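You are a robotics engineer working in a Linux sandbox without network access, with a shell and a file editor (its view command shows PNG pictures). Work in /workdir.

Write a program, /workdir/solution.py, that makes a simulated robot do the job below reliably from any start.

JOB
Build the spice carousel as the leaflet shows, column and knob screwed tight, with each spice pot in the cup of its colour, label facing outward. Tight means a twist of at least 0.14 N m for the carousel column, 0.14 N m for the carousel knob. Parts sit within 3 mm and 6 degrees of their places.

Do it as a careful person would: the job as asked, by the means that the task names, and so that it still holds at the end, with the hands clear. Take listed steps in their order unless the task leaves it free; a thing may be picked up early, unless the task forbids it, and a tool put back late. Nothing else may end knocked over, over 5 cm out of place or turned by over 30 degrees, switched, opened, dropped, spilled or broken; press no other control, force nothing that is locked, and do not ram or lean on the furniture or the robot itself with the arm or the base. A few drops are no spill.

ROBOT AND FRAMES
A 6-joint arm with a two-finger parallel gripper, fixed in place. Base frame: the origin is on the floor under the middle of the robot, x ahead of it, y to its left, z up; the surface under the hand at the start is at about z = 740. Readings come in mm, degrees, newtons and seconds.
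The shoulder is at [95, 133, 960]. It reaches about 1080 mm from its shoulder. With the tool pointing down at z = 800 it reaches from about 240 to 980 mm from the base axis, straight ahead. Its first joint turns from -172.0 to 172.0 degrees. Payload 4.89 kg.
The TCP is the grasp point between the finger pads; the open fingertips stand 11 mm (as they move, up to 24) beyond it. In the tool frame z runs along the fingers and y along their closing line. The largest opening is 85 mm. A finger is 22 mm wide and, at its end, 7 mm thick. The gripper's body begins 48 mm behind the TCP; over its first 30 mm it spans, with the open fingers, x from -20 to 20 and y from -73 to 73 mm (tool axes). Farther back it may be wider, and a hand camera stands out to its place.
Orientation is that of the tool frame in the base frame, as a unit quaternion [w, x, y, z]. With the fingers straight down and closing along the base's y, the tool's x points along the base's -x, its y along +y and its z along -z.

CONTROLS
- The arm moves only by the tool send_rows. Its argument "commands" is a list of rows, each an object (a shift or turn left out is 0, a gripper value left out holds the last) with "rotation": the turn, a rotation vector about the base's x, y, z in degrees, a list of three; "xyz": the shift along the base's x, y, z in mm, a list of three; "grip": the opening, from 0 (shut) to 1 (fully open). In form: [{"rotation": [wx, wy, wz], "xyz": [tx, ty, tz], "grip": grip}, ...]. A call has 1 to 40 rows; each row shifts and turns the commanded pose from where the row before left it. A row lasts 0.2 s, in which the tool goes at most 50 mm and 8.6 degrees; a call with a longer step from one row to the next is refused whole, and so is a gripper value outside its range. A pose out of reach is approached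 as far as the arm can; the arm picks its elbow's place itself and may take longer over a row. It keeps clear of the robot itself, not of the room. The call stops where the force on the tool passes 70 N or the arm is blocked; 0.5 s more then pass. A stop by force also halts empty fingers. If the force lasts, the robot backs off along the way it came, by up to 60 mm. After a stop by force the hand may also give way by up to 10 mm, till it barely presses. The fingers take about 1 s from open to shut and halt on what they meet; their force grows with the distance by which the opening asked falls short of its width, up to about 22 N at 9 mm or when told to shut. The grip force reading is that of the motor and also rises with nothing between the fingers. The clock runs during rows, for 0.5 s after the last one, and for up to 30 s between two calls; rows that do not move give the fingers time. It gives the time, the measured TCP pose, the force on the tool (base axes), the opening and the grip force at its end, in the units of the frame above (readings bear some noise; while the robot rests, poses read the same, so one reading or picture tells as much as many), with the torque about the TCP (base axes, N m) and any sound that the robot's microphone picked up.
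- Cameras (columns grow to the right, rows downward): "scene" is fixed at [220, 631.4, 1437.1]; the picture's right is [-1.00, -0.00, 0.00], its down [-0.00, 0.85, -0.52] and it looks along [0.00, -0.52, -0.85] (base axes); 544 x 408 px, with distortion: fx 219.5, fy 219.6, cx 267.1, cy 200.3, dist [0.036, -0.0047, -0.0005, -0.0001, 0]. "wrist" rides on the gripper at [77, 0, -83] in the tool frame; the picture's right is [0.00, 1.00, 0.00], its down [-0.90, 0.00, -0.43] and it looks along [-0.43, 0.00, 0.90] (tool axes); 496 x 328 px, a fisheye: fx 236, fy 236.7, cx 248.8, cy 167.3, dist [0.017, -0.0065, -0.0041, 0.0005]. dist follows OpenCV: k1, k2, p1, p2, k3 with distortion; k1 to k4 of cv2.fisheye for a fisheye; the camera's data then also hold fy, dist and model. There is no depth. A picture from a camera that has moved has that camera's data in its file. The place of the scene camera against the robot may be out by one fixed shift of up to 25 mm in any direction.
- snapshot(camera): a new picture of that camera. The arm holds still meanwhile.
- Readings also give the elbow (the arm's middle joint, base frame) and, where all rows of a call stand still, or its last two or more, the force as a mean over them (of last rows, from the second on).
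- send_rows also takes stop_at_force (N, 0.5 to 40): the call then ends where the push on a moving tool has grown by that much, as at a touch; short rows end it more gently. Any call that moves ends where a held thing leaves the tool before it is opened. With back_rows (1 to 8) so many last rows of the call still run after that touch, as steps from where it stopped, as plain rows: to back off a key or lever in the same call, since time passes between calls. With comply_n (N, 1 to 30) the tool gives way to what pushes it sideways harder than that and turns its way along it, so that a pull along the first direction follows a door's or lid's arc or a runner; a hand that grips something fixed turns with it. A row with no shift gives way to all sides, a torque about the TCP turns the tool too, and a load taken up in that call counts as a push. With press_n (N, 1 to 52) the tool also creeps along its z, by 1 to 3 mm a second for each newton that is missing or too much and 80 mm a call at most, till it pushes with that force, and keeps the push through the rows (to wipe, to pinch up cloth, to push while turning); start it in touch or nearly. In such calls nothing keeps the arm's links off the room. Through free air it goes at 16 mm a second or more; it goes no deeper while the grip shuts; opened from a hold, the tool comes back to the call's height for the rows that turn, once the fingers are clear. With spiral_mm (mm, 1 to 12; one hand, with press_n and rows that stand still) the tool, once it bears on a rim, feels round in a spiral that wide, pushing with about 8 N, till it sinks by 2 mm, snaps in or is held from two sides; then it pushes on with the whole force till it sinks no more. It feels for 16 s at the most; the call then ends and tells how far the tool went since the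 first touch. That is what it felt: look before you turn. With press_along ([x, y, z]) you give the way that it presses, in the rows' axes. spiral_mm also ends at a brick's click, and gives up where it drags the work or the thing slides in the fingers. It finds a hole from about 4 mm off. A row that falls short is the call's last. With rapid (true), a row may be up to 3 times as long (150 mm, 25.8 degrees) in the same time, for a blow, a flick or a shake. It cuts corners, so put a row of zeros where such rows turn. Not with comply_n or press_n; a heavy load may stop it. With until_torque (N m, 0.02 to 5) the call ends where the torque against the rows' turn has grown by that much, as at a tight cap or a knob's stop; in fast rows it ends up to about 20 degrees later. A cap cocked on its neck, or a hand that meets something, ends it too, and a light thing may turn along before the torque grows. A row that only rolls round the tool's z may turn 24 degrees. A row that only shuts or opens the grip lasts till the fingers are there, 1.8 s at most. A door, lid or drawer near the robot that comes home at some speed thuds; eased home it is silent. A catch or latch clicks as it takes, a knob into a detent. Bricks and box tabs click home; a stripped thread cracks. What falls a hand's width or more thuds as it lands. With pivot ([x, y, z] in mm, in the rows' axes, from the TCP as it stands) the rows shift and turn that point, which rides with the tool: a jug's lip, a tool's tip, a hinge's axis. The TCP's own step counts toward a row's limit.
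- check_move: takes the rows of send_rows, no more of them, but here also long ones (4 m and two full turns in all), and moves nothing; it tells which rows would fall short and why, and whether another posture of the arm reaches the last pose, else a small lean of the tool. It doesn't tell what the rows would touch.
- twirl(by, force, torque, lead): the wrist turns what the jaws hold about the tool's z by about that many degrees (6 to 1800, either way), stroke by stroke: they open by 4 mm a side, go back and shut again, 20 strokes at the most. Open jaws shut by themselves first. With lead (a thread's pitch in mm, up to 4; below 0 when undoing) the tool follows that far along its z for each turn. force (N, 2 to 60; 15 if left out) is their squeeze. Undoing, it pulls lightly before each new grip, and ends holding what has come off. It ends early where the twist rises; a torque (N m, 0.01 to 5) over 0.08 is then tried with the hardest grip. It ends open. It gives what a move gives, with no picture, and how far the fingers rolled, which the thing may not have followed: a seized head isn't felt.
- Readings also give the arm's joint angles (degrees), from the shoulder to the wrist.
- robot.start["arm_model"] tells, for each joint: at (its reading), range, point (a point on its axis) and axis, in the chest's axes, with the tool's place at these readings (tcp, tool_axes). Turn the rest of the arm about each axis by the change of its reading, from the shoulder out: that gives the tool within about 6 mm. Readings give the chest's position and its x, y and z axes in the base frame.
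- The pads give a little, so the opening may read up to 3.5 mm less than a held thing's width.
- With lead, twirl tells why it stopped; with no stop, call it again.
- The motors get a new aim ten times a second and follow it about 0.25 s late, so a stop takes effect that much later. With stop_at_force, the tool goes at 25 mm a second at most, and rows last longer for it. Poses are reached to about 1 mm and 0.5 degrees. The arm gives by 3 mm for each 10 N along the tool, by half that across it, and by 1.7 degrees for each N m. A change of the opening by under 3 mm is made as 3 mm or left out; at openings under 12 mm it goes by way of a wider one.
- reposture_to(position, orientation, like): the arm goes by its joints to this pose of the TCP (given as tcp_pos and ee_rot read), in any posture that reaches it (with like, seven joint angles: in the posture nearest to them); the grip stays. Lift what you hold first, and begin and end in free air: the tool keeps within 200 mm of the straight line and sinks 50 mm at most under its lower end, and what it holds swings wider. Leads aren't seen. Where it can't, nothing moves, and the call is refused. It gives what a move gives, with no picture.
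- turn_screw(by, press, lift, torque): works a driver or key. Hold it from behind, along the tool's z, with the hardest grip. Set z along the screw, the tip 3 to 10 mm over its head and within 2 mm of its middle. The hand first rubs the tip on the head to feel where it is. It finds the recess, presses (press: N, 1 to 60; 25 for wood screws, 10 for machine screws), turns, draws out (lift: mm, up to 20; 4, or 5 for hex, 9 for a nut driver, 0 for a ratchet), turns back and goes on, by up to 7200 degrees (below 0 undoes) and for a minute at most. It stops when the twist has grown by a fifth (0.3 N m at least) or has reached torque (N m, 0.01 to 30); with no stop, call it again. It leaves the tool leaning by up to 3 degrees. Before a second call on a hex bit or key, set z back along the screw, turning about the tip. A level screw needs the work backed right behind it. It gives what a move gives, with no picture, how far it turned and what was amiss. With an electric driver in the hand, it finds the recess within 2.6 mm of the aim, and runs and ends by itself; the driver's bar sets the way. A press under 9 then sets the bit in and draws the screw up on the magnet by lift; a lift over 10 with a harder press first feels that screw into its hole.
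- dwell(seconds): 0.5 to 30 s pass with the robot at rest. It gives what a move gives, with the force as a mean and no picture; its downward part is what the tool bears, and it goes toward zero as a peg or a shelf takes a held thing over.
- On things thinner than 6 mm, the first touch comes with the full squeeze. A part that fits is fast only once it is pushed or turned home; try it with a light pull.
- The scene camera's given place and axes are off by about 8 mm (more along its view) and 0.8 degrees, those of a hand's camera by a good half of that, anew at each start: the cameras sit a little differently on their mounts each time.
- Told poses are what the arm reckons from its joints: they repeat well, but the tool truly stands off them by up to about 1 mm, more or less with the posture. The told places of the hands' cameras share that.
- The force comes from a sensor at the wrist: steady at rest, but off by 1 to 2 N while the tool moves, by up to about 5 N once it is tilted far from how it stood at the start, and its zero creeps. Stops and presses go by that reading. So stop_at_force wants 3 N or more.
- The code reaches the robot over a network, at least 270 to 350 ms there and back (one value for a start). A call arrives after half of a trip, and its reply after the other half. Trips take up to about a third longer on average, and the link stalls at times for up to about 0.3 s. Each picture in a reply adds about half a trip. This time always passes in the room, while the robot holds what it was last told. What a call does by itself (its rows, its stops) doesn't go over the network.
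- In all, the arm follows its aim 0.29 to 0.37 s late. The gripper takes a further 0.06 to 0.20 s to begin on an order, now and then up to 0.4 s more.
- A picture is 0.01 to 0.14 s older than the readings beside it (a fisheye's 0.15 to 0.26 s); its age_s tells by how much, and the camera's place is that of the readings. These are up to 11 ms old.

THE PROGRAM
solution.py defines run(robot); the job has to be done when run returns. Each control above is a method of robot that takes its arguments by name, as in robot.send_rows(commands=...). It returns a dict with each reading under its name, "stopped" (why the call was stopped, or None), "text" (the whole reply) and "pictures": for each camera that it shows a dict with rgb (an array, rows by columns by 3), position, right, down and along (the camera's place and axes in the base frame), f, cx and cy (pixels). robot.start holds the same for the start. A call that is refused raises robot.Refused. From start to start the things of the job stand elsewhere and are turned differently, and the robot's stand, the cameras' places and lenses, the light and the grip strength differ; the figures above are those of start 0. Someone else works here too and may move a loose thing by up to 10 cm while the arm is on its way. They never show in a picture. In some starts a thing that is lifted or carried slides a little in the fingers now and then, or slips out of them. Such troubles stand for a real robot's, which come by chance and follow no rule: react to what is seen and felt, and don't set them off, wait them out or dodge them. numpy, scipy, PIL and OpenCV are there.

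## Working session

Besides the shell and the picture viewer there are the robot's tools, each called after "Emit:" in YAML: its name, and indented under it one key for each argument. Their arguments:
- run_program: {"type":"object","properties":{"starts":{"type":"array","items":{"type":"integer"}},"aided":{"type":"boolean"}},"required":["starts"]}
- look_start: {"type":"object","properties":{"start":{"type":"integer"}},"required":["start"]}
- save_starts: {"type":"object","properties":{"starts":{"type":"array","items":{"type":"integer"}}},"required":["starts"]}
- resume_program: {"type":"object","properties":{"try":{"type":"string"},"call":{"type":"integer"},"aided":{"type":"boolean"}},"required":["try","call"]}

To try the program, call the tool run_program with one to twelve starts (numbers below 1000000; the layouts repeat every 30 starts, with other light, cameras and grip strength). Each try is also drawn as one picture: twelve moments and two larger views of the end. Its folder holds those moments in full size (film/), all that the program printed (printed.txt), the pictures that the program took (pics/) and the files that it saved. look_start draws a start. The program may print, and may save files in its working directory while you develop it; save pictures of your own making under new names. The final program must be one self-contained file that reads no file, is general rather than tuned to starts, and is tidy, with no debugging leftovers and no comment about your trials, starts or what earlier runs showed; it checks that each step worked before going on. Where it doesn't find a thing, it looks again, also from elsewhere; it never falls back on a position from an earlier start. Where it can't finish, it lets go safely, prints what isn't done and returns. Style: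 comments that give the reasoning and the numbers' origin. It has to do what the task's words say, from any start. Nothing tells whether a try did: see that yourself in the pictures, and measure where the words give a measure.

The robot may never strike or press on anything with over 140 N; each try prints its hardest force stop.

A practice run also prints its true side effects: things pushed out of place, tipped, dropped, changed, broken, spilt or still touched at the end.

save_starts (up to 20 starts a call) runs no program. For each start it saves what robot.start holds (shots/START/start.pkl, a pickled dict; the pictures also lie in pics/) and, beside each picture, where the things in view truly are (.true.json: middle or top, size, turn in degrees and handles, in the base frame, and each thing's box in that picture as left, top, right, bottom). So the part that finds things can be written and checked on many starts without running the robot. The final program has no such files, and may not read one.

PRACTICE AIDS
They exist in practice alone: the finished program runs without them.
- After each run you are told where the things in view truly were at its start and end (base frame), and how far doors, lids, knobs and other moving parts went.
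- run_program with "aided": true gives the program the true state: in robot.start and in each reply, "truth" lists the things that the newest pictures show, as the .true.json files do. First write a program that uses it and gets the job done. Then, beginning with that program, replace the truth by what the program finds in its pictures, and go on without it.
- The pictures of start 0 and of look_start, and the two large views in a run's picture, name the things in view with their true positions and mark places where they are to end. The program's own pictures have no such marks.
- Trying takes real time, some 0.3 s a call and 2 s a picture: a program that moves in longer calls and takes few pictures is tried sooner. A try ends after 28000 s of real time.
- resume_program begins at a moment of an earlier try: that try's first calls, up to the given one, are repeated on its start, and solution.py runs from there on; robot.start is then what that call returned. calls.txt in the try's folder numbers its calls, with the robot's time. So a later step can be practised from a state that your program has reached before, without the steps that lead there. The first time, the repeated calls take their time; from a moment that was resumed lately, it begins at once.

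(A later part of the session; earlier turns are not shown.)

```bash
cd /workdir; cat src/h_job.py
```

```text
# ---------------------------------------------------------------- the job

PITCH = 1.25                            # of both threads, M8
THREAD = {'column': 5.0, 'knob': 7.5}   # how far each sinks from the thread's start to its seat: 4 and 6 turns
TIGHT = 0.14                            # N m, from the task
MOST_TURN = 6                           # degrees, from the task
ATTEMPTS = 20                           # at one part, counting the searches in between
EMPTY = 4                               # jaws that read less hold nothing: the thinnest part is an 8 mm stud
SURVEY_HEIGHT = 315                     # 40 mm of air between the open fingertips and the leaflet's top


class Job:
    def __init__(self, robot):
        self.robot = robot
        self.arm = Arm(robot)
        self.camera = Camera(robot.start, self.arm.pose)
        self.scene = Scene()
        self.load = self.grip = None        # the part in the hand, and the hand's pose in its frame
        self.current = None                 # the part that a trouble would be about
        self.corrections = Counter()        # of each pot's label
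        self.askew = 0                      # turns the views when a step is repeated, so that they show something new

    # ---- moving and looking

    def look(self):
        picture = self.robot.snapshot(camera='wrist')['pictures']['wrist']
        return View(picture, self.camera, self.arm.pose[:3, 3], self.arm.width)

    def travel(self, target, opening=None):
        body = hand_body(self.arm.width)
        if opening is not None:
            body = np.concatenate([body, hand_body(opening)])
        bodies = [body]
        if self.load:       # with room for it to slide down the pads on the way, wherever that can be had
            load = load_body(self.load, self.grip)
            down = -SLIDE * unit(self.arm.aim[2, :3] + target[2, :3])
            bodies = [np.concatenate([body, load, load + [*down / 2, 0], load + [*down, 0]]), np.concatenate([body, load])]
        for body in bodies:
            route = plan_route(self.scene, self.arm.aim, target, body, [self.load])
            if route:
                return self.arm.move(route, step=30 if self.load else 45, opening=opening)
        raise Trouble('there is no clear route')

    def within_reach(self, target):
        """A pose of the open hand, raised or drawn towards the middle of the work as reach and room demand."""
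        hub = SHOULDER + 520 * heading(bearing_of(self.scene.base.foot - SHOULDER) if self.scene.built else 45)
        shifts = [share * (hub - target[:3, 3]) * [1, 1, 0] + lift * UP
                  for share in np.arange(0, 1.01, 0.04) for lift in range(0, 201, 20)]
        for shift in sorted(shifts, key=lambda shift: norm(shift) + shift[2]):
            near = shifted(target, shift)
            if reachable(near) and self.scene.clearance(near[None], hand_body(FULL_OPENING))[0] > 20:
                return near
        raise Trouble('there is no room to look')

    def view_from(self, target):
        self.travel(self.within_reach(target), FULL_OPENING)
        return self.look()

    def view_over(self, place, height, turn=0, pitch=0):
        """A picture with the fingers pointing at a place on the table, the camera on the robot's side unless turned."""
        yaw = bearing_of(self.scene.wall[:3, 0]) - 90 + turn + self.askew
        return self.view_from(backed(hand_pose(self.scene.on_table(place), yaw, pitch), height))

    # ---- getting to know the scene

    def sweep(self, number=0):
        """Pictures of the whole table in two rows.  Each further sweep looks from other places and sides."""
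        wall = self.scene.wall
        along, deeper, turn = [(0, 0, 0), (-110, -40, 30), (110, 30, -30)][number]
        depth = (self.scene.base.foot - wall[:3, 3]) @ wall[:3, 1] + deeper
        lanes = along + np.array([230, 470, 730, 970])      # the table is 1200 mm long, from the wall on
        stops = [(x, depth + 50) for x in lanes] + [(x, depth - 130) for x in lanes[::-1]]
        return [self.view_over(apply(wall, np.array([x, y, 0])), SURVEY_HEIGHT, turn) for x, y in stops]

    def survey(self, number):
        """Finds everything and calibrates the camera.  Each further survey looks from other places."""
        scene, arm = self.scene, self.arm
        height = scene.table + SURVEY_HEIGHT
        arm.move([self.within_reach(shifted(arm.aim, UP * (height - arm.aim[2, 3])))], opening=FULL_OPENING)
        scene.parts, scene.built, scene.leaflet, scene.wall = {}, [], None, None
        self.camera.error = np.eye(4)
        # The table stands ahead and to the left.  Three pictures from a safe arc show nearly all of it.
        angles = [(10, 45, 80), (0, 30, 60, 85), (5, 25, 45, 65, 85)][number]
        angles = angles if bearing_of(arm.pose[:3, 3] - SHOULDER) < 45 else angles[::-1]
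        wide = [self.view_from(hand_pose([*(SHOULDER + (490 + 30 * number) * heading(a))[:2], height], a))
                for a in angles]
        scene.find_large_parts(wide, SHOULDER + 520 * heading(45))
        scene.find_surroundings(wide)
        # 190 mm keep the fingertips well above the column, which has not been found yet.
        close = [self.view_over(scene.base.foot, 190, *turn) for turn in ((-90, 0), (90, 0), (0, 22), (0, 0))]
        large = list(scene.parts.values())
        calibrate(self.camera, large, wide + close)
        for part in large:
            if any(trace.share > 0.5 and agreement([trace]) < 0.45 for trace in traces_of([part], wide + close, large)):
                raise Trouble(f'the {part.name} has moved')
        scene.name_cups(wide + close)
        for sweep in range(3):
            missing = scene.find_small_parts(self.sweep(sweep) + close * (sweep == 0))
            if not missing:
                break
        else:
            raise Trouble(f'not found: {", ".join(missing)}')
        scene.field = cv2.convexHull(np.float32([part.foot[:2] for part in scene.parts.values()]))
        self.feel_table()
        calibrate(self.camera, large, wide + close)

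    def free_spots(self, radius, near, without=()):
        """Places between the parts, so surely on the table, with room for a thing of that radius; the best first."""
        scene = self.scene
        grid = level_grid(scene.on_table(scene.base.foot), 500, 20).reshape(-1, 3)
        grid = grid[[cv2.pointPolygonTest(scene.field, tuple(p[:2]), True) > 0 for p in grid]]
        room = np.min([thing.distance(grid + UP * 3) for thing in scene.things(without)], 0)
        room = np.minimum(room, norm(grid - scene.base.foot) - WHEEL_RADIUS) - radius
        # Beyond 60 mm, further room is of no use to the hand, and a short way counts for more.
        merit = np.minimum(room, 60) - norm(grid - near) / 15
        spots = []
        for spot in grid[room > 5][np.argsort(-merit[room > 5])]:
            if all(norm(spot - other) > 50 for other in spots):
                spots.append(spot)
        return spots[:12]

    def feel_table(self):
        """Touches the table with the open fingertips, since the bearings are taken 1.5 mm above it."""
        scene, arm = self.scene, self.arm
        tip, body = fingertip(FULL_OPENING), hand_body(FULL_OPENING)
        for spot, turn in itertools.product(self.free_spots(35, scene.base.foot), (0, -90, 90)):
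            touch = hand_pose(spot + UP * (tip + 12), bearing_of(spot - SHOULDER) + turn)
            if path_gaps(scene, np.array([[backed(touch, d) for d in range(0, 101, 20)]]), body)[0] > 14:
                break
        else:
            return
        self.travel(backed(touch, 100), FULL_OPENING)
        if not arm.follow([touch], step=5, stop_at_force=5) and arm.follow([backed(touch, -24)], step=1, stop_at_force=4):
            change = arm.pose[2, 3] - tip - scene.table
            scene.table += change
            for thing in scene.things():
                thing.pose = shifted(thing.pose, UP * change)
        arm.move([backed(touch, 100)])

    def find_carousel(self):
        """Measures the carousel from above, wherever it has been pushed to.  Tells whether it was found."""
        scene = self.scene
        top = scene.top_tier()[0].foot[2] - scene.table
        if scene.track_carousel([self.view_over(scene.base.foot, top + 190)]):
            return True
        views = [self.view_over(scene.base.foot, top + 290, turn) for turn in (-40, 40)]
        return scene.find_carousel(views) and scene.track_carousel([self.view_over(scene.base.foot, top + 190)])

    def search_for(self, part):
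        """Finds a loose part in any attitude: near where it was, then all over the table.  Returns the views."""
        scene, centre = self.scene, part.middle
        side = 70 * scene.wall[:3, 0]
        views = [self.view_over(centre + offset, 290, turn) for offset, turn in ((side, 25), (-side, -25))]
        if self.spot(part, views, centre, 230):
            return views
        for sweep in range(2):
            views = self.sweep(sweep)
            if self.spot(part, views, scene.base.foot, 660):
                return views
        raise Trouble(f'the {part.name} is not to be found')

    def spot(self, part, views, centre, half):
        """Picks a part out of wide views.  Close looks have to bear it out: from afar, lying may pass for standing."""
        scene = self.scene
        guesses = [scene.settle(part, views, spot) for spot in scene.likely_spots(part, views, centre, half)]
        for _ in range(2):
            guess = max(guesses, key=lambda guess: guess.agreement, default=None)
            if not guess or guess.agreement < LEAST_AGREEMENT[part.kind] - 0.1:
                break
            spot = scene.spot_under(guess)
            height = spot[2] - scene.table + 130 + part.extent
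            close = [self.view_over(spot, height, turn, 15) for turn in (-90, 0, 90)]
            found = scene.settle(part, close, spot)
            if scene.confirmed(found, close, found.agreement):
                part.adopt(found)
                return True
            guesses = [other for other in guesses if norm(other.middle - guess.middle) > 15]
        return False

    # ---- taking and putting

    def holds(self, part):
        """Whether the jaws stand at the part's width, or at that of its narrower top after a slide."""
        return -6 < self.arm.width - HOLDS[part.kind].width < 3.5

    def grasp(self, part, grip):
        """Looks at the part from above its grasp, goes down to it and shuts the jaws."""
        arm, hold, self.current = self.arm, HOLDS[part.kind], part
        planned = part.pose @ grip
        part.tried.append(planned)
        self.travel(backed(planned, STAND_OFF), hold.opening)
        if not self.scene.measure(part, [self.look()]):
            raise Trouble(f'the {part.name} is not where it was')
        pick = part.pose @ grip
        if norm(turn_between(planned, pick)) > 12:
            raise Trouble(f'the {part.name} has been turned')
        # Briskly till the fingertips are 8 mm short of the part, then by feel.
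        reach = fingertip(hold.opening) - load_body(part, grip)[:, 2].min()
        arm.move([backed(pick, min(STAND_OFF, reach + 8))], step=25)
        if arm.follow([pick], step=4, stop_at_force=5) and norm((arm.pose - pick)[:3, 3]) > 2.5:
            raise Trouble(f'the fingers met something on their way to the {part.name}')
        hand = arm.pose
        arm.grip(0)
        if not self.holds(part):
            raise Trouble(f'the jaws read {arm.width:.0f} mm, which is not the {part.name}')
        # The jaws have pushed the part into their middle plane.
        closing = hand[:3, 1]
        part.pose = shifted(part.pose, closing * ((hand[:3, 3] - apply(part.pose, UP * hold.height)) @ closing))
        self.grip = inverse(part.pose) @ hand

    def take(self, part, grip):
        """Grips a part, lifts it and looks how it hangs."""
        self.grasp(part, grip)
        self.load = part
        self.arm.move([backed(self.arm.aim, STAND_OFF)], step=15)
        self.measure_load(self.look())

    def measure_load(self, view):
        """Checks how the load sits in the hand.  It may have slid down the pads, or swung about the closing line."""
        part, tool = self.load, view.tool
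        if self.arm.width < EMPTY:
            raise Trouble(f'the {part.name} has slipped out')
        x, y, z = tool[:3, :3].T
        part.pose, hold = tool @ inverse(self.grip), HOLDS[part.kind]
        contact = apply(tool, UP * (fingertip(hold.width) - hold.depth))

        def fitted(trial, spread, search):
            turns = [spread * y] + [UP] * (part.kind == 'wheel')
            fit([trial], [view], Freedom([spread * x, y / 2, spread * z], turns, contact), search=search)
            return trial

        def evidence(trial):
            """Outline points that lie on edges, less the third of all that would by chance."""
            return (Trace(trial, view).support() - 0.35).sum()

        def swung(angle):
            """The best fit at about that swing, hanging from anywhere between the pads' middle and their ends."""
            trials = [part.at(pose(contact + lower * z, angle * y) @ pose(slide * z - contact) @ part.pose)
                      for lower in np.arange(0, hold.depth + 1, 3) for slide in np.arange(-6, min(SLIDE, part.height), 2)]
            return fitted(max(trials, key=evidence), 1.5, 2)
        best = kept = fitted(part.at(part.pose), 0.5, 0)
        trace = Trace(kept, view)
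        if agreement([trace]) < 0.8:
            # The grasp tells the pose better than one picture can, so a change has to gain the more, the larger it is.
            most = 18 if part.kind == 'wheel' else 90       # by then a wheel's plate meets the fingers
            trials = [(swung(angle), 0.12 + abs(angle) / 600) for angle in range(-most, most + 1, 6)] + [(kept, 0)]
            best = max(trials, key=lambda trial: evidence(trial[0]) - trial[1] * len(trace.points))[0]
        # Black and chrome parts show so few edges between the black fingers that a wrong pose may agree by 0.55.
        if agreement([Trace(best, view)]) > 0.62 and (best is not kept or norm(kept.middle - part.middle) > 1.5):
            part.pose = best.pose
        self.grip = inverse(part.pose) @ tool

    def lower_onto(self, place, tolerance):
        """Lowers the load by feel till it bears, with the hand at the place.  Tells whether it got there."""
        arm = self.arm
        # 8 mm more allow for a wheel that dips; with no touch by then, there is nothing under the load.
        if not arm.follow([shifted(place, -UP * 8)], step=2, stop_at_force=4):
            return False
        for radius in (3, 4):
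            if arm.pose[2, 3] < place[2, 3] + tolerance or not self.holds(self.load):
                break
            # The clearances are under a millimetre, so a part often lands on a rim first.
            arm.send([{}] * 5, press_n=8, spiral_mm=radius, press_along=[0, 0, -1])
        if not self.holds(self.load):
< truncated lines 265-294 >
...ouble('the carousel is not where it was')
            place = scene.goal(part, spin) @ self.grip
            if norm((place - hover)[:2, 3]) > 6 or norm(turn_between(place, hover)) > 6:
                continue
            # A thread starts only 5 mm below its stud's top; a cup or spindle has the part by 5 mm short of home.
            seat, tolerance = shifted(place, UP * THREAD.get(part.kind, 0)), 2.5 if part.kind in THREAD else 5
            if (not arm.follow([shifted(place, rise - UP * (HOVER - 7))], step=5, stop_at_force=4)
                    and self.lower_onto(seat, tolerance)):
                return
            arm.move([shifted(arm.pose, UP * (hover[2, 3] - arm.pose[2, 3]))], step=10)
        raise Trouble(f'the {part.name} does not go home')

    def screw_tight(self, part):
        """Runs the part down its thread till the wrist's sensor feels the twist.  Tells whether it did."""
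        self.load, rolled = None, 0         # from here on the thread holds it, and it must not be lifted again
        for _ in range(5):
            # Twice the twist asked for leaves a margin and is still short of what the pads can pass on.
            reply = self.arm.note(self.robot.twirl(by=1800, force=20, torque=2 * TIGHT, lead=PITCH))
            rolled += abs(reply['fingers rolled'])
            if 'torque' in (reply['stopped'] or ''):
                return rolled > 0.7 * 360 * THREAD[part.kind] / PITCH     # a thread that jams early is not home
        return False

    def goals(self, part):
        scene = self.scene
        if part.kind == 'pot':
            return [scene.goal(part)]
        if part.name == 'white wheel':       # cup above cup, as the leaflet shows
            return [scene.goal(part, bearing_of(scene.parts['black wheel'].pose[:3, 0]))]
        # With a gap between two cups facing the leaflet, the hand has most room at all four.
        spins = bearing_of(scene.leaflet.pose[:3, 0]) + np.arange(45, 405, 90 if part.kind == 'wheel' else 45)
        return [scene.goal(part, spin) for spin in spins]

    def parking(self, part, on_side):
        """Poses in which a part may be put down and taken again, in one list for each free spot."""
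        hold, angles = HOLDS[part.kind], np.arange(0, 360, 30)
        # The side that is uppermost stays so.  From upside down, any side may come up.
        rolls = 180 - bearing_of(part.pose[2, :3]) + (angles if tilt_of(part.pose) > 135 else angles[:1])
        places = []
        for spot in self.free_spots(part.extent if on_side else part.radius, part.middle, [part]):
            # The hand will come straight from above, or lean over the top of a part that is to be stood up.
            height = (part.radius if on_side else hold.height) + fingertip(hold.opening)
            again = np.array([way_to(hand_pose(spot + UP * height, angle + 180, 45 * on_side)) for angle in angles])
            roomy = angles[path_gaps(self.scene, again, hand_body(hold.opening), [part]) > 8]
            if on_side and len(roomy):
                places.append([shifted(part.lying(angle) @ spun(roll), spot) for angle in roomy for roll in rolls])
            elif len(roomy) > 3:
                places.append([pose(spot, UP * angle) for angle in range(0, 360, 45)])
        return places

    def set_down(self, goal):
        """Puts the load on the table, all the way from the pots' height by feel, and looks how it rests."""
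        arm, part = self.arm, self.load
        self.travel(shifted(goal @ self.grip, UP * 80))
        self.measure_load(self.look())
        place = shifted(arm.aim, goal[:3, 3] - part.foot)
        if not arm.follow([shifted(place, UP * 10)], step=5, stop_at_force=5):
            arm.follow([shifted(place, -UP * 30)], step=2, stop_at_force=4)
        part.pose = goal
        self.let_go(part)
        if not self.scene.measure(part, [self.view_over(part.middle, 130 + part.extent)]):
            raise Trouble(f'the {part.name} does not rest where it was put')

    def plan_shift(self, part):
        """A grip and a pose on a free spot, standing if may be.  It takes two goes to turn a part right over."""
        tilt = tilt_of(part.pose)
        return (tilt < 135 and plan_grasp(self.scene, part, self.parking(part, on_side=False))
                or tilt > 45 and plan_grasp(self.scene, part, self.parking(part, on_side=True)))

    def hemming(self, part):
        """The loose neighbours without which the part could be taken, the nearest first."""
        scene, everything = self.scene, self.scene.parts
        near = sorted((other for other in scene.loose if other is not part), key=lambda other: other.distance(part.middle))
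        for count in range(1, min(4, len(near)) + 1):
            scene.parts = {name: other for name, other in everything.items() if other not in near[:count]}
            plan = self.plan_shift(part)
            scene.parts = everything
            if plan:
                return near[count - 1::-1]
        return []

    def shift(self, part):
        """Moves a part to a free spot, or first a neighbour that hems it in."""
        plan, moved = self.plan_shift(part), part
        for other in [] if plan else self.hemming(part):
            plan, moved = self.plan_shift(other), other
            if plan:
                break
        if not plan:
            raise Trouble(f'the {part.name} cannot be reached')
        self.take(moved, plan[0])
        self.set_down(plan[1])

    # ---- the steps

    def bring(self, part):
        """Takes a part to its place on the carousel, and screws it tight if it has a thread."""
        scene = self.scene
        for other in scene.loose:
            # The wheels are wider than the base, and the hand has to get at what stands beside them.
            if other is not part and other.distance(scene.base.foot + WHEEL_RADIUS * CIRCLE + UP * 25).min() < 5:
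                self.shift(other)
        for _ in range(4):
            # The wrist can only screw what it holds along its own axis.
            plan = part.upright and plan_grasp(scene, part, [self.goals(part)], may_lean=part.kind not in THREAD)
            if plan:
                break
            self.shift(part)
            if not self.find_carousel():
                raise Trouble('the carousel is not to be found')
        else:
            raise Trouble(f'there is no room to bring the {part.name} to its place')
        self.take(part, plan[0])
        spin = bearing_of(plan[1][:3, 0])
        self.fit_load(spin, plan[0])
        part.pose = scene.goal(part, spin)
        if part.kind in THREAD and not self.screw_tight(part):
            raise Unfinished(f'the {part.name} does not screw home')

    def turn_label(self, pot):
        """Twists a pot that stands in its cup till its label faces outward.  Tells whether there was such a pot."""
        scene = self.scene
        if pot.kind != 'pot' or not scene.at_goal(pot):
            return False
        plan = plan_grasp(scene, pot, [[scene.goal(pot)]])
        if not plan or abs(scene.label_error(pot)) > 30:        # a longer swing needs its way checked
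            return False
        self.grasp(pot, plan[0])
        pot.pose = pot.pose @ spun(-scene.label_error(pot))
        self.arm.move([pot.pose @ self.grip], stop_at_force=10)
        return True

    def mount(self, part):
        """Puts a part in its place and looks whether it sits right."""
        scene, self.current = self.scene, part
        if not self.turn_label(part):
            self.bring(part)
        scene.built.append(part)
        self.let_go(part)
        self.inspect([part], [self.look()], MOST_TURN - 3)      # less the worst error of a close reading
        tier = scene.top_tier()
        if len(tier) == 5 and part in tier:      # later pots may have jogged the earlier ones
            self.inspect(tier[1:], self.overhead(), MOST_TURN - 1)

    def inspect(self, parts, views, most_turn):
        """Strikes off mounted parts that do not sit right.  What is not plainly seen gets a look from above."""
        scene = self.scene

        def offsets_in(views):
            tracked = scene.track_carousel(views)
            return [scene.placing_error(part, views) if tracked else np.inf for part in parts]
        offsets = offsets_in(views)
        if max(offsets) > MOST_OFFSET and self.find_carousel():
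            offsets = offsets_in(self.overhead())
        for part, offset in zip(parts, offsets):
            # What has been screwed home stays, whatever the pictures make of it.
            if offset > MOST_OFFSET and part.kind not in THREAD:
                scene.built.remove(part)
                self.current = part
                raise Trouble(f'the {part.name} does not sit right')
            if part.kind == 'pot' and abs(scene.label_error(part)) > most_turn:
                print(f'The label of the {part.name} looks {abs(scene.label_error(part)):.0f} degrees off.')
                self.corrections[part.name] += 1
                if self.corrections[part.name] <= 4:        # after that, the reading is what errs
                    scene.built.remove(part)

    def overhead(self):
        height = self.scene.top_tier()[0].foot[2] - self.scene.table + 190
        return [self.view_over(self.scene.base.foot, height, turn) for turn in (-60, 60)]

    def draw_back(self):
        """Draws the hand back along its fingers, out of whatever it was at, as far as there is room."""
        path = np.array([backed(self.arm.aim, distance) for distance in range(0, STAND_OFF + 1, 10)])
        gaps = self.scene.clearance(path, hand_body(self.arm.width), [self.current])
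        fine = reachable(path) & (gaps > min(gaps[0], LEAST_GAP) - 2) & (path[:, 2, 3] < self.scene.table + 330)
        count = np.cumprod(fine[1:]).sum()
        if count:
            self.arm.move([path[count]], step=15)

    def empty_hand(self):
        """Puts down what the hand still holds, or else opens it and draws it back."""
        arm, scene, part = self.arm, self.scene, self.load
        if part:
            arm.grip(0)     # a stop halts the fingers, and only shut ones tell whether they still have it
            part.pose = arm.pose @ inverse(self.grip)
        if part and arm.width > EMPTY:
            # If it hangs too far askew to be stood or laid, it is let down as it hangs and left to settle.
            body = np.concatenate([hand_body(HOLDS[part.kind].opening), load_body(part, self.grip)])
            lowest = (apply(arm.pose, body[:, :3])[:, 2] - body[:, 3]).min()
            hanging = shifted(part.pose, -np.array([*part.middle[:2], lowest - 2]))
            askew = [[pose(spot, UP * angle) @ hanging for angle in range(0, 360, 45)]
                     for spot in self.free_spots(part.extent, part.middle, [part])]
            for goals in self.parking(part, on_side=False) + self.parking(part, on_side=True) + askew:
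                merits = placing_merits(scene, part, self.grip, goals, arm.pose)
                if merits.max() > -np.inf:
                    return self.set_down(goals[merits.argmax()])
            raise Trouble(f'there is no room to put the {part.name} down')
        if part:        # it has dropped; straight down is the first guess
            part.pose = pose(scene.on_table(part.middle), UP * bearing_of(part.pose[:3, 0]))
        self.load = None
        arm.grip(max(arm.width, HOLDS[self.current.kind].opening))
        self.draw_back()

    def recover(self):
        """After a trouble: empties the hand, and finds the carousel, the part and its neighbours anew."""
        scene, part = self.scene, self.current
        self.empty_hand()
        seen = self.find_carousel()
        views = self.search_for(part) if part not in scene.built else []
        # Whatever moved the part may have moved those near it as well.
        for other in scene.loose:
            shown = [t for t in traces_of([other], views, scene.things()) if t.share > 0.7]
            if other is not part and len(shown) > 1 and not scene.measure(other, views):
                self.search_for(other)
        if [part] == self.missing()[:1] and part.kind not in THREAD and scene.at_goal(part):
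            scene.built.append(part)        # it has dropped into its place
        if not (seen or part.kind == 'wheel' or self.find_carousel()):      # a fallen wheel may be hiding it
            raise Trouble('the carousel is not to be found')
        if part in scene.built:
            self.inspect([part], self.overhead(), MOST_TURN - 2)

    def steps(self):
        """The leaflet's order.  Opposite cups are filled in turn, which keeps a wheel level."""
        parts = self.scene.parts
        lower, upper = ([f'{parts[wheel].cups[k]} pot' for k in (0, 2, 1, 3)] for wheel in ('black wheel', 'white wheel'))
        stack = list(STACK)
        return [parts[name] for name in stack[:3] + lower + stack[3:] + upper]

    def missing(self):
        return [part for part in self.steps() if part not in self.scene.built]

    def get_to_know(self):
        for number in range(3):
            try:
                self.survey(number)
                if self.find_carousel():
                    return
            except Trouble as trouble:
                print(f'Looking around: {trouble}.')
        self.scene.built = []
        raise Unfinished('the parts were not all found')

    def build(self):
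        self.get_to_know()
        attempts, trouble = Counter(), None
        while trouble or self.missing():
            part = self.current if trouble else self.missing()[0]
            attempts[part.name] += 1
            self.askew = (0, 0, 0, 15, -15, 30, -30)[attempts[part.name] % 7]
            if attempts[part.name] > ATTEMPTS:
                raise Unfinished(trouble or f'the {part.name} does not come right')
            try:
                if trouble:
                    self.recover()
                else:
                    self.mount(part)
                trouble = None
            except Trouble as reason:
                trouble = str(reason)
                print(f'At the {part.name}: {trouble}.')

    def give_up(self):
        """Leaves the hand empty and clear.  With no better place, a load goes straight down onto what is below."""
        arm = self.arm
        try:
            if self.current:
                self.empty_hand()
        except Trouble:
            if self.load:
                arm.follow([shifted(arm.aim, UP * (self.scene.table - arm.aim[2, 3]))], step=5, stop_at_force=4)
                arm.grip(HOLDS[self.load.kind].opening)
            arm.follow([shifted(arm.aim, UP * STAND_OFF)], step=5, stop_at_force=8)


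def run(robot):
    job = Job(robot)
    try:
        job.build()
        print('The carousel is built.')
    except (Unfinished, robot.Refused) as reason:
        job.give_up()
        left = ', '.join(part.name for part in job.missing()) if job.scene.built else 'everything'
        print(f'Not done, because {reason}. Still to be mounted: {left}.')
```

```bash
cd /workdir; sed -n 260,298p src/h_job.py; cat src/g_plan.py
```

```text
            if arm.pose[2, 3] < place[2, 3] + tolerance or not self.holds(self.load):
                break
            # The clearances are under a millimetre, so a part often lands on a rim first.
            arm.send([{}] * 5, press_n=8, spiral_mm=radius, press_along=[0, 0, -1])
        if not self.holds(self.load):
            raise Trouble(f'the {self.load.name} has slipped out')
        return arm.pose[2, 3] < place[2, 3] + tolerance

    def let_go(self, part):
        """Opens the jaws and draws them off the part."""
        self.load = None
        self.arm.grip(HOLDS[part.kind].opening)
        self.arm.move([backed(self.arm.aim, STAND_OFF)], step=20)

    def fit_load(self, spin, planned_grip):
        """Brings the load over its goal, measures both in one picture, and lowers it home."""
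        scene, arm, part = self.scene, self.arm, self.load

        def check_grip():
            # A slide is made up for on the way down, but screwing needs the whole grip, square to the thread.
            swing, slide = norm(self.grip[:3, 2] - planned_grip[:3, 2]), norm(self.grip[:3, 3] - planned_grip[:3, 3])
            if not self.holds(part) or math.degrees(swing) > 5 or (part.kind in THREAD and slide > 4):
                raise Trouble(f'the {part.name} has shifted in the fingers')
        for _ in range(4):
            check_grip()
            goal = scene.goal(part, spin)
            rise = UP * rise_over(scene, part, goal)
            hover = shifted(goal @ self.grip, rise)
            self.travel(hover)
            view = self.look()
            self.measure_load(view)
            check_grip()
            # A wheel in the hand hides the carousel; the picture after the step before has to do.
            if part.kind != 'wheel' and not scene.track_carousel([view]):
                raise Trouble('the carousel is not where it was')
            place = scene.goal(part, spin) @ self.grip
            if norm((place - hover)[:2, 3]) > 6 or norm(turn_between(place, hover)) > 6:
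                continue
            # A thread starts only 5 mm below its stud's top; a cup or spindle has the part by 5 mm short of home.
# ---------------------------------------------------------------- grasps and routes

# How each kind is held: the height of the pads' contact on the part, how far in from the fingertips
# that lies, the opening that passes the part with 6 to 8 mm a side, and the width that the jaws then read.
Hold = namedtuple('Hold', 'height depth opening width')
HOLDS = {'bearing': Hold(4.5, 3, 50, 35), 'wheel': Hold(19, 11, 46, 31.5), 'column': Hold(63, 6.5, 42, 25.5),
         'knob': Hold(10, 6, 46, 29.7), 'pot': Hold(44, 15, 57, 44)}
STAND_OFF = 90      # drawn back this far from a grasp, fingers and load are clear above the 74 mm pots
APPROACH = np.array([0, 12, 25, 45, 65, STAND_OFF])     # where the way to a grasp is checked
SLIDE = 45          # the deepest grip, a pot's, lets its load sink this far before it is lost
HOVER = SLIDE + 5   # a load waits this high over its seat's top
LEAST_GAP = 3


def grip_on(part, yaw, pitch, places, table):
    """A pose of the hand in the part's frame whose fingertips clear the table with the part at these places."""
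    hold = HOLDS[part.kind]
    tip = fingertip(hold.width)
    grip = backed(hand_pose(UP * hold.height, yaw, pitch), tip - hold.depth)
    corners = np.array([(-11, 0, tip), (11, 0, tip)])
    lack = max((table + 1.2 - apply(T @ grip, corners)[:, 2].min()) / max(-(T @ grip)[2, 2], 0.1) for T in places)
    return backed(grip, max(lack, 0)) if lack < hold.depth else None


def way_to(grasp):
    return np.array([backed(grasp, step) for step in APPROACH])


def load_body(part, grip):
    return balls(apply(inverse(grip), part.rim_points()))


def rise_over(scene, part, goal):
    """How far above its goal a part hovers, clear of the cup or the spindle that it goes into."""
    if norm((goal[:3, 3] - scene.base.foot)[:2]) > 20:
        return HOVER + CUP_TOP - PLATE_TOP
    return HOVER + max(other.foot[2] + other.height for other in scene.built if other.kind != 'pot') - goal[2, 3]


def path_gaps(scene, paths, body, without=()):
    """The least gap along each of several paths of poses; negative for one that the arm cannot follow."""
    gaps = np.full(len(paths), -99.0)
    # The fingers never point less than 27 degrees down, and they close along a nearly level line.
    # The reach has to leave something over for what the closer looks will change.
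    able = (paths[:, 0, 2, 2] < -0.45) & (abs(paths[:, 0, 2, 1]) < 0.35) & reachable(paths, spare=8).all(1)
    if able.any():
        gaps[able] = scene.clearance(paths[able].reshape(-1, 4, 4), body, without).reshape(able.sum(), -1).min(1)
    return gaps


def placing_merits(scene, part, grip, goals, coming_from):
    """How well the part can be brought to each goal in that grip; minus infinity where it cannot."""
    places = np.array(goals) @ grip
    rises = [rise_over(scene, part, goal) for goal in goals]
    paths = np.array([[*way_to(place), shifted(place, UP * rise)] for place, rise in zip(places, rises)])
    gaps = path_gaps(scene, paths, hand_body(HOLDS[part.kind].opening), [part])
    # Best are room to spare, a camera that looks in at the carousel from outside, and little spinning on the way.
    inward = unit((scene.base.foot - places[:, :3, 3] + 0.02 * (scene.base.foot - SHOULDER)) * [1, 1, 0])
    merits = (np.minimum(gaps, 15) - 3 * (places[:, :3, 0] * inward).sum(1) - 20 * abs(places[:, 2, 1])
              - abs(last_joint(places) - last_joint(coming_from)) / 90)
    return np.where(gaps < LEAST_GAP, -np.inf, merits)


def clear_grips(scene, part, goal, leans):
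    """The grips in which the part can be taken and later be turned like the goal, each with a merit.

    A fallen part is stood up by a quarter turn about the closing line, with the hand leaning half of that each way.
    """
    hand = hand_body(HOLDS[part.kind].opening)
    first_yaw = 0 if part.upright else bearing_of(part.pose[2, :3])     # this one closes along a level line
    half_way = (tilt_of(part.pose) + tilt_of(goal)) / 2
    pitches = [pitch + lean for pitch in ((half_way, -half_way) if half_way > 5 else (0,)) for lean in leans]
    found = []
    for yaw, pitch in itertools.product(first_yaw + np.arange(0, 360, 10), pitches):
        grip = grip_on(part, yaw, pitch, [part.pose, goal], scene.table)
        if grip is None:
            continue
        pick = part.pose @ grip
        gap = path_gaps(scene, way_to(pick)[None], hand)[0]
        if gap < LEAST_GAP:
            continue
        # The part may start out in a cup or against something; it just must not dig in further.
        load_gaps = scene.clearance(way_to(pick), load_body(part, grip), [part])
        if load_gaps[1:].min() > min(1, load_gaps[0] - 6):
            # What has failed once from one side is rather tried from another.
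            repeats = sum(norm((pick - old)[:3, 3]) < 10 and norm(turn_between(pick, old)) < 25 for old in part.tried)
            found.append((grip, min(gap, 15) - abs(last_joint(pick)) / 180 - 20 * abs(pick[2, 1]) - 4 * repeats))
    return found


def plan_grasp(scene, part, places, may_lean=True):
    """The grip and the goal that suit each other with most room to spare, or None.

    Each of the places is a list of goals, and the first place that will do is
    taken.  The fingers point straight down where they can, and lean only for reach or room.
    """
    for leans in [(0,)] + [(12, -12), (25, -25), (40, -40)] * may_lean if places else []:
        grips = clear_grips(scene, part, places[0][0], leans)
        for goals in places if grips else []:
            merits = np.array([merit + placing_merits(scene, part, grip, goals, part.pose @ grip) for grip, merit in grips])
            if merits.max() > -np.inf:
                row, column = np.unravel_index(merits.argmax(), merits.shape)
                return grips[row][0], goals[column]
    return None


def plan_route(scene, start, end, body, without=()):
    """Corners of the shortest clear route through stations above both ends and above the table's middle, or None."""
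    # Anything loose may have been moved since it was seen, so the way across should clear the pots.
    floor = scene.table + 85 + max((T[2, 3] - apply(T, body[:, :3])[:, 2] + body[:, 3]).max() for T in (start, end))
    # Between the robot and the leaflet, 500 mm out, the hand has room for any turn.
    hub = SHOULDER + 500 * heading(bearing_of(start[:3, 3] + end[:3, 3] - 2 * SHOULDER))
    stations = [start, end] + [backed(T, 60) for T in (start, end) if T[2, 2] > -0.99]
    for height in floor + np.array([0, 40, 90, 150, 220]):
        for T, pull in itertools.product((start, end), (0, 60, 140)):
            place = T[:3, 3] + pull * unit((hub - T[:3, 3]) * [1, 1, 0]) + UP * max(0, height - T[2, 3])
            if all(norm(place - other[:3, 3]) > 5 for other in (start, end)):
                stations.append(posed(place, T[:3, 2], last_joint(T)))
        stations.append(posed(np.array([*hub[:2], height]), unit(start[:3, 2] + end[:3, 2]),
                              (last_joint(start) + last_joint(end)) / 2))
    start_gap = scene.clearance(start[None], body, without)[0]

    def cost(A, B):
        low = min(A[2, 3], B[2, 3]) < floor - 1 and norm((A - B)[:2, 3]) > 30
        return norm((A - B)[:3, 3]) + norm(turn_between(A, B)) + 40 + 500 * low

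    def clear(A, B, margin):
        poses = between(A, B, 15)
        from_start, from_end = norm(poses[:, :3, 3] - start[:3, 3]), norm(poses[:, :3, 3] - end[:3, 3])
        # The ends may be as tight as a grasp is; the margin is wanted as the hand gets away from them.
        wanted = np.minimum(margin, np.minimum(min(2, start_gap - 1) + margin * from_start / 120, margin * from_end / 120))
        return (reachable(poses) | (from_start < 30)).all() and (scene.clearance(poses, body, without) > wanted).all()

    for margin in (12, 4):
        queue, reached = [(0, 0, [0])], set()       # A*, with a leg checked only when its turn comes
        while queue:
            _, spent, route = heapq.heappop(queue)
            here = stations[route[-1]]
            if route[-1] in reached or (len(route) > 1 and not clear(stations[route[-2]], here, margin)):
                continue
            if here is end:
                return [stations[k] for k in route[1:]]
            reached.add(route[-1])
            for k, there in enumerate(stations):
                total = spent + cost(here, there)
                heapq.heappush(queue, (total + norm((there - end)[:3, 3]), total, route + [k]))
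    return None
```

```bash
cd /workdir; cat src/a_head.py src/b_arm.py src/c_shapes.py
```

```text
"""Builds the spice carousel with one arm and its wrist camera.

The order is the leaflet's: bearing, black wheel, column, lower pots, bearing,
white wheel, knob, upper pots.  Every part is modelled as a few cylinders.  The
one model serves to measure the part (its outline is fitted to the edges in the
pictures) and to keep the hand clear of it.  Each part is looked at just before
it is taken, again in the hand, and once more in its place.

Units are mm, degrees, newtons and pixels.  A pose is a 4 x 4 matrix.
"""
import copy
import heapq
import itertools
import math
from collections import Counter, namedtuple

import cv2
import numpy as np
from scipy.optimize import linear_sum_assignment
from scipy.spatial.transform import Rotation

UP = np.array([0.0, 0.0, 1.0])


class Trouble(Exception):
    """A step went wrong in a way that another look and another attempt may mend."""


class Unfinished(Exception):
    """The job cannot be brought to its end."""


# ---------------------------------------------------------------- geometry

def norm(v):
    return np.linalg.norm(v, axis=-1)


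def unit(v):
    return v / (norm(v)[..., None] + 1e-12)


def wrap(angle):
    return (angle + 180) % 360 - 180


def bearing_of(v):
    """The compass angle of a vector, from the base's x towards its y."""
    return np.degrees(np.arctan2(v[..., 1], v[..., 0]))


def heading(angle):
    a = np.radians(angle)
    return np.stack([np.cos(a), np.sin(a), 0 * a], -1)


def pose(position=(0, 0, 0), turn=(0, 0, 0)):
    T = np.eye(4)
    T[:3, :3] = Rotation.from_rotvec(turn, degrees=True).as_matrix()
    T[:3, 3] = position
    return T


def spun(angle):
    return pose(turn=(0, 0, angle))


def shifted(T, by):
    T = T.copy()
    T[..., :3, 3] += by
    return T


def backed(T, distance):
    """The hand's pose drawn back along its fingers."""
    return shifted(T, -distance * T[..., :3, 2])


def inverse(T):
    return np.linalg.inv(T)


def apply(T, points):
    return points @ np.swapaxes(T[..., :3, :3], -1, -2) + (T[..., None, :3, 3] if T.ndim > 2 else T[:3, 3])


def turn_between(A, B):
    """The rotation vector about the base's axes that takes pose A to pose B."""
    return Rotation.from_matrix(B[..., :3, :3] @ np.swapaxes(A[..., :3, :3], -1, -2)).as_rotvec(degrees=True)


def tilt_of(T):
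    return math.degrees(math.acos(np.clip(T[2, 2], -1, 1)))


def hand_pose(position, yaw, pitch=0):
    """Fingers down, camera on the side opposite to `yaw`; `pitch` leans the fingertips towards `yaw`."""
    return pose(position, (0, 0, yaw)) @ pose(turn=(0, 180 - pitch, 0))


# ---------------------------------------------------------------- the arm

# Link lengths, read from robot.start["arm_model"].
SHOULDER = np.array([60.0, 0.0, 960.0])
UPPER_ARM, FOREARM, SIDE_STEP, WRIST_STEP, TOOL_LENGTH = 425, 392, 134, 100, 242
FULL_OPENING = 85
REACH = 1050        # on the table, from the shoulder: the task's 980 mm, and a little more with the fingers leaning


def posture(position, tool_z, spare=0):
    """The arm's shape for a tool position and direction (arrays of them, too).

    Returns the tool's axes with the last joint at zero, three points along the
    wrist, and whether the arm can stand so with `spare` mm left on all sides.
    """
    wrist = position - TOOL_LENGTH * tool_z
    w = wrist - SHOULDER
    radius = norm(w[..., :2])
    first = bearing_of(w) - np.degrees(np.arcsin(np.minimum(SIDE_STEP / radius, 1)))
    side = heading(first + 90)
    back = unit(np.cross(side, tool_z))
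    knuckle = wrist + WRIST_STEP * back
    forearm_end = knuckle - SIDE_STEP * side
    span = forearm_end - SHOULDER
    stretch = norm(span)
    bend = (UPPER_ARM ** 2 + stretch ** 2 - FOREARM ** 2) / (2 * UPPER_ARM * stretch)
    second = 90 - np.degrees(np.arcsin(span[..., 2] / stretch) + np.arccos(np.minimum(bend, 1)))
    # check_move reports the robot's own body where the wrist comes within 280 mm of the first
    # axis, and where the upper arm leans back by over 10 to 18 degrees while turned to the left.
    possible = ((stretch < UPPER_ARM + FOREARM - 8 - spare) & (radius > 290 + spare)
                & (second > np.interp(first, [20, 40, 85], [-28, -15, -8]) + math.degrees(spare / UPPER_ARM)))
    axes = np.stack([back, np.cross(tool_z, back), tool_z], -1)
    return axes, np.stack([wrist, knuckle, forearm_end], -2), possible


def last_joint(T):
    axes = posture(T[..., :3, 3], T[..., :3, 2])[0]
    return bearing_of(np.einsum('...ij,...i->...j', axes, T[..., :3, 0]))


def reachable(T, spare=0):
    """Whether the arm can take the pose, with so many mm, and degrees of the last joint, left over."""
    return posture(T[..., :3, 3], T[..., :3, 2], spare)[2] & (abs(last_joint(T)) < 171 - spare)


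def posed(position, tool_z, roll):
    """The pose (or poses) with that position, direction of the fingers and angle of the last joint."""
    T = np.tile(np.eye(4), position.shape[:-1] + (1, 1))
    T[..., :3, 3] = position
    T[..., :3, :3] = posture(position, tool_z)[0] @ Rotation.from_rotvec(roll * UP, degrees=True).as_matrix()
    return T


def between(A, B, step, turn_step=7.0):
    """Poses from A (left out) to B on a straight line.

    The last joint is interpolated rather than the orientation, so the wrist
    never tries the way round that lies beyond its stop.
    """
    rolls = last_joint(A), last_joint(B)
    count = max(1, math.ceil(norm(B[:3, 3] - A[:3, 3]) / step))
    while True:
        s = np.linspace(0, 1, count + 1)[:, None]
        T = posed(A[:3, 3] + s * (B[:3, 3] - A[:3, 3]), unit(A[:3, 2] + s * (B[:3, 2] - A[:3, 2])),
                  rolls[0] + s * (rolls[1] - rolls[0]))
        largest = norm(turn_between(T[:-1], T[1:])).max()
        if largest <= turn_step:
            return T[1:]
        count = max(count + 1, math.ceil(count * largest / turn_step))


class Arm:
    """Turns poses into rows, and keeps the newest readings."""

    def __init__(self, robot):
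        self.robot = robot
        self.note(robot.start)

    def note(self, reading):
        """Takes in a reply.  The next rows start from the pose that it tells."""
        self.reading = reading
        self.pose = pose(reading['tcp_pos'])
        self.pose[:3, :3] = Rotation.from_quat(np.roll(reading['ee_rot'], -1)).as_matrix()
        self.aim = self.pose
        self.width = reading['width']
        return reading

    def send(self, rows, **options):
        return self.note(self.robot.send_rows(commands=rows, **options))

    def follow(self, corners, step=45, opening=None, **options):
        """Goes through the poses in straight lines.  Returns why it stopped short, or None."""
        rows, here = [], self.aim
        for corner in corners:
            for T in between(here, corner, step):
                rows.append({'xyz': (T[:3, 3] - here[:3, 3]).tolist(), 'rotation': turn_between(here, T).tolist()})
                here = T
            rows.append({})     # a still row keeps the corner sharp and lets the arm settle
        if opening is not None:
            rows[0]['grip'] = opening / FULL_OPENING
        for first in range(0, len(rows), 40):
            reading = self.send(rows[first:first + 40], **options)
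            if reading['stopped']:
                return reading['stopped']
            if 'out of reach' in reading['text']:
                return 'out of reach'
        # A move ends some 0.3 mm off at random, while the commanded pose stays true.  So a small
        # miss is mostly noise and only a share of it is booked as an error of the aim.
        miss, twist = self.pose[:3, 3] - here[:3, 3], turn_between(here, self.pose)
        if norm(miss) < 1.5 and norm(twist) < 1:
            self.aim = pose(here[:3, 3] + 0.3 * miss, 0.3 * twist) @ shifted(here, -here[:3, 3])
        return None

    def move(self, corners, **options):
        """A move through free air, which has to arrive."""
        stop = self.follow(corners, **options)
        if not stop and norm(self.pose[:3, 3] - corners[-1][:3, 3]) > 1.2:
            stop = self.follow(corners[-1:], **options)
        if stop:
            raise Trouble(f'the arm stopped on its way ({stop})')

    def grip(self, opening):
        aim = self.aim
        self.send([{'grip': min(1, opening / FULL_OPENING)}, {}])
        self.aim = aim


# ---------------------------------------------------------------- shapes

WHEEL_RADIUS, PLATE_TOP = 96.5, 4.0
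CUP_RADIUS, CUP_CIRCLE, CUP_TOP = 26.3, 66.0, 20.0
LID_TOP, SHOULDER_RADIUS = 73.5, 2.7
DOT_RADIUS, DOT_CIRCLE, DOT_HEIGHT = 4.3, 13.4, 74.0

# Each solid is a list of cylinders (x, y, radius, bottom, top) in the part's own frame, which
# has its origin in the middle of the foot.  The sizes were measured in the wrist camera's pictures.
SOLIDS = {
    'base': [(0, 0, 79.5, 0, 8), (0, 0, 6, 14, 53), (0, 0, 4, 53, 66)],
    'bearing': [(0, 0, 17.7, 0, 9)],
    'wheel': [(0, 0, WHEEL_RADIUS, 0, PLATE_TOP), (0, 0, 16, PLATE_TOP, 30)]
    + [(*CUP_CIRCLE * heading(a)[:2], CUP_RADIUS, PLATE_TOP, CUP_TOP) for a in (0, 90, 180, 270)],
    'column': [(0, 0, 13, 0, 70), (0, 0, 6, 70, 110), (0, 0, 4, 110, 123)],
    'knob': [(0, 0, 15, 0, 17), (0, 0, 8, 17, 27), (0, 0, 13, 27, 36)],
    'pot': [(0, 0, 22, 1, 71), (0, 0, 20.8, 71, LID_TOP)],
}
# Mouths of holes and cups (x, y, radius, height): further edges, which hide nothing.
MOUTHS = {
    'bearing': [(0, 0, 6.7, 9)],
    'wheel': [(0, 0, 6.5, 30)] + [(*CUP_CIRCLE * heading(a)[:2], 22.8, CUP_TOP) for a in (0, 90, 180, 270)],
}
# The heights above the table at which the stacked parts' feet come to rest, in the leaflet's order.
STACK = {'first bearing': 14, 'black wheel': 23, 'column': 54,
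         'second bearing': 124.6, 'white wheel': 133.6, 'knob': 165}
POT_BANDS = (8, 49.5, 58)       # heights of the label's borders and of the lid's lower edge


class Part:
    """A thing of the job.  A pot's x axis points to its label, a wheel's to its first cup."""

    def __init__(self, kind, name, place=None):
        self.kind, self.name, self.pose = kind, name, place
        self.solid = np.array(SOLIDS[kind], float)
        self.height, self.radius = self.solid[:, 4].max(), self.solid[0, 2]
        self.extent = math.hypot(self.radius, self.height / 2)
        self.cups = []          # a wheel's cup colours, counter-clockwise
        self.fallen = False     # a pot that was found on its side, so that its label may face anywhere
        self.tried = []         # poses of the hand in which it has been gone for
        self.agreement = 0.0    # with the pictures in which it was found

    @property
    def foot(self):
        return self.pose[:3, 3]

    @property
    def middle(self):
        return apply(self.pose, UP * self.height / 2)

    @property
    def upright(self):
        return tilt_of(self.pose) < 5

    def at(self, place):
        """A copy in another pose, to try against the pictures."""
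        trial = copy.copy(self)
        trial.pose = place
        return trial

    def adopt(self, trial):
        self.pose, self.fallen = trial.pose, trial.fallen

    def lying(self, angle):
        """The pose on its side, with its middle over the origin and its top towards that compass angle."""
        return pose(UP * self.radius, UP * angle) @ pose(turn=(0, 90, 0)) @ pose(-UP * self.height / 2)

    def attitudes(self):
        """The poses in which it can come to rest over the origin.  Both faces of a bearing are alike."""
        if self.kind == 'wheel':        # it falls flat, but may end up leaning on something
            return [pose()] + [pose(UP * self.radius * math.sin(math.radians(tilt)), tilt * heading(a))
                               for tilt in (10, 20) for a in range(0, 360, 45)]
        inverted = [pose(UP * self.height, (180, 0, 0))] * (self.kind in ('pot', 'knob'))
        return [pose()] + inverted + [self.lying(a) for a in range(0, 360, 20)]

    def distance(self, points):
        """How far the points are from the part (negative inside)."""
        p = apply(inverse(self.pose), points)[..., None, :]
        x, y, radius, bottom, top = self.solid.T
        out = np.hypot(p[..., 0] - x, p[..., 1] - y) - radius
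        up = np.maximum(bottom - p[..., 2], p[..., 2] - top)
        return (np.hypot(np.maximum(out, 0), np.maximum(up, 0)) + np.minimum(np.maximum(out, up), 0)).min(-1)

    def rim_points(self):
        """Points all over the part's walls, in its own frame."""
        return np.concatenate([[x, y, z] + radius * heading(np.linspace(0, 360, 8 + int(radius / 2), endpoint=False))
                               for x, y, radius, bottom, top in self.solid
                               for z in np.linspace(bottom, top, 2 + int((top - bottom) / 20))])

    def hides(self, points, eye):
        """Which of the points lie behind the part, seen from the eye."""
        to_part = inverse(self.pose)
        p = apply(to_part, points)[:, None]
        ray = apply(to_part, eye) - p + 1e-9
        # The cylinders are shrunk a little so that they do not hide their own edges.
        x, y, radius, bottom, top = (self.solid + [0, 0, -0.4, 0.4, -0.4]).T
        dx, dy = p[..., 0] - x, p[..., 1] - y
        a = ray[..., 0] ** 2 + ray[..., 1] ** 2
        b = (dx * ray[..., 0] + dy * ray[..., 1]) / a
        half = np.sqrt(np.maximum(b * b - (dx * dx + dy * dy - radius ** 2) / a, 0))
        ends = (bottom - p[..., 2]) / ray[..., 2], (top - p[..., 2]) / ray[..., 2]
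        enter = np.maximum(np.maximum(-b - half, np.minimum(*ends)), 0)
        leave = np.minimum(np.minimum(-b + half, np.maximum(*ends)), 1)
        return (leave > enter).any(1)

    def outline(self, eye, spacing):
        """Points on the edges that face the eye and the edges' directions, in the part's frame."""
        eye = apply(inverse(self.pose), eye)
        points, directions = [], []

        def add_arc(x, y, radius, z, wanted):
            angles = np.linspace(0, 360, max(12, int(2 * math.pi * radius / spacing)), endpoint=False)
            angles = angles[wanted(heading(angles))]
            points.append([x, y, z] + radius * heading(angles))
            directions.append(heading(angles + 90))

        for x, y, radius, bottom, top in self.solid:
            view = (eye - [x, y, 0]) * [1, 1, 0]
            # Where the wall looks narrow, its two rims blur into one and only the outer is of use.
            wide = (top - bottom) * norm(view) / norm(eye - [x, y, top]) > 2.5 * spacing
            for z, face_seen in ((top, eye[2] > top), (bottom, eye[2] < bottom)):
                if self.kind == 'pot' and z > 70:
                    continue        # the lid's shoulder is rounded, see below
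                if face_seen:
                    add_arc(x, y, radius, z, lambda out: (out @ view < radius) | wide)
                else:
                    add_arc(x, y, radius, z, lambda out: out @ view > radius)
            if wide and norm(view) > radius:
                heights = np.arange(bottom + spacing, top - spacing / 2, spacing * norm(eye) / norm(view))
                for side in (-1, 1):
                    out = heading(bearing_of(view) + side * math.degrees(math.acos(radius / norm(view))))
                    points.append([x, y, 0] + radius * out + heights[:, None] * UP)
                    directions.append(np.tile(UP, (len(heights), 1)))
        for x, y, radius, z in MOUTHS.get(self.kind, []):
            add_arc(x, y, radius, z, lambda out: np.full(len(out), eye[2] > z))
        if self.kind == 'pot':      # the shoulder shows an edge only where the line of sight grazes it
            angles = np.linspace(0, 360, max(12, int(2 * math.pi * self.radius / spacing)), endpoint=False)
            core = (self.radius - SHOULDER_RADIUS) * heading(angles) + UP * (LID_TOP - SHOULDER_RADIUS)
            outward, upward = ((eye - core) * heading(angles)).sum(1), eye[2] - core[:, 2]
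            normal = unit(abs(upward)[:, None] * heading(angles) + abs(outward)[:, None] * UP)
            points.append((core + SHOULDER_RADIUS * normal)[outward * upward < 0])
            directions.append(heading(angles + 90)[outward * upward < 0])
            if self.fallen:         # the bands tell its ends apart
                for z in POT_BANDS:
                    add_arc(0, 0, self.radius, z, lambda out: out @ unit(eye - UP * z) > 0.5)
            else:
                add_arc(DOT_CIRCLE, 0, DOT_RADIUS, DOT_HEIGHT, lambda out: np.full(len(out), eye[2] > DOT_HEIGHT))
        return np.concatenate(points), np.concatenate(directions)


class Leaflet:
    """An A3 sheet that leans back by 27 degrees on a stand.  Its x axis points back from its lower edge."""
    HALF_WIDTH, LENGTH, DEPTH = 210, 297, 200
    SLOPE = np.array([math.sin(math.radians(27)), 0, math.cos(math.radians(27))])
    kind, name, extent = 'leaflet', 'leaflet', 290

    def __init__(self, place):
        self.pose = place

    @property
    def middle(self):
        return apply(self.pose, self.SLOPE * self.LENGTH / 2)

    def distance(self, points):
        x, y, z = apply(inverse(self.pose), points).T
        section = np.max([z * self.SLOPE[0] - x * self.SLOPE[2], x - self.DEPTH, z - self.LENGTH * self.SLOPE[2]], 0)
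        return np.hypot(np.maximum(section, 0), np.maximum(abs(y) - self.HALF_WIDTH, 0))

    def rim_points(self):
        return np.array([self.SLOPE * up + [0, side, 0] for up in np.linspace(0, self.LENGTH, 5)
                         for side in np.linspace(-self.HALF_WIDTH, self.HALF_WIDTH, 7)])

    def hides(self, points, eye):
        return np.zeros(len(points), bool)      # the hand looks from in front of it

    def outline(self, eye, spacing):
        across = np.arange(-self.HALF_WIDTH, self.HALF_WIDTH, 2 * spacing)[:, None] * [0, 1, 0]
        upward = np.arange(0, self.LENGTH, 2 * spacing)[:, None] * self.SLOPE
        side = np.array([0, self.HALF_WIDTH, 0])
        return (np.concatenate([across, upward - side, upward + side]),
                np.array([unit(side)] * len(across) + [self.SLOPE] * 2 * len(upward)))


def fingertip(opening):
    """How far the fingertips stand beyond the TCP: 11 mm when open, more as their 57 mm links swing in."""
    return math.sqrt(57.1 ** 2 - (opening / 2 - 4.9) ** 2) - 32


def hand_boxes(opening):
    """Pad, finger, knuckle, links and palm of one side, as (half width in x, y from, y to, z from, z to)."""
    tip, y = fingertip(opening), opening / 2
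    return [(11, y, y + 7.5, tip - 18, tip), (11, y, y + 13, tip - 42, tip - 18), (14, y, y + 31, tip - 62, tip - 42),
            (19, max(y - 6, 12), max(y + 31, 66), -90, tip - 60), (20, 0, 40, -90, -48)]


def box_points(half, y0, y1, z0, z1, spacing):
    """Points on the surface of a box, and on its mirror image on the other side of the hand."""
    axes = [np.linspace(a, b, math.ceil((b - a) / spacing) + 1) for a, b in ((-half, half), (y0, y1), (z0, z1))]
    grid = np.stack(np.meshgrid(*axes), -1).reshape(-1, 3)
    grid = grid[((grid == grid.min(0)) | (grid == grid.max(0))).any(1)]
    return grid, grid * [1, -1, 1]


def balls(points, radius=0.0):
    return np.column_stack([points, np.full(len(points), radius)])


def hand_body(opening):
    """The hand as balls (x, y, z, radius) in the tool frame: fingers, cable box, housing, camera and its bracket."""
    fingers = np.concatenate([side for box in hand_boxes(opening) for side in box_points(*box, spacing=14)])
    cable_box = np.concatenate(box_points(13, 0, 18, -124, -84, spacing=14)) - [43, 0, 0]
    return np.concatenate([balls(fingers), balls(cable_box), balls([(0, 0, z) for z in range(-110, -220, -25)], 42),
                           balls([(82, 0, -97), (54, 0, -115)], 25)])
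```

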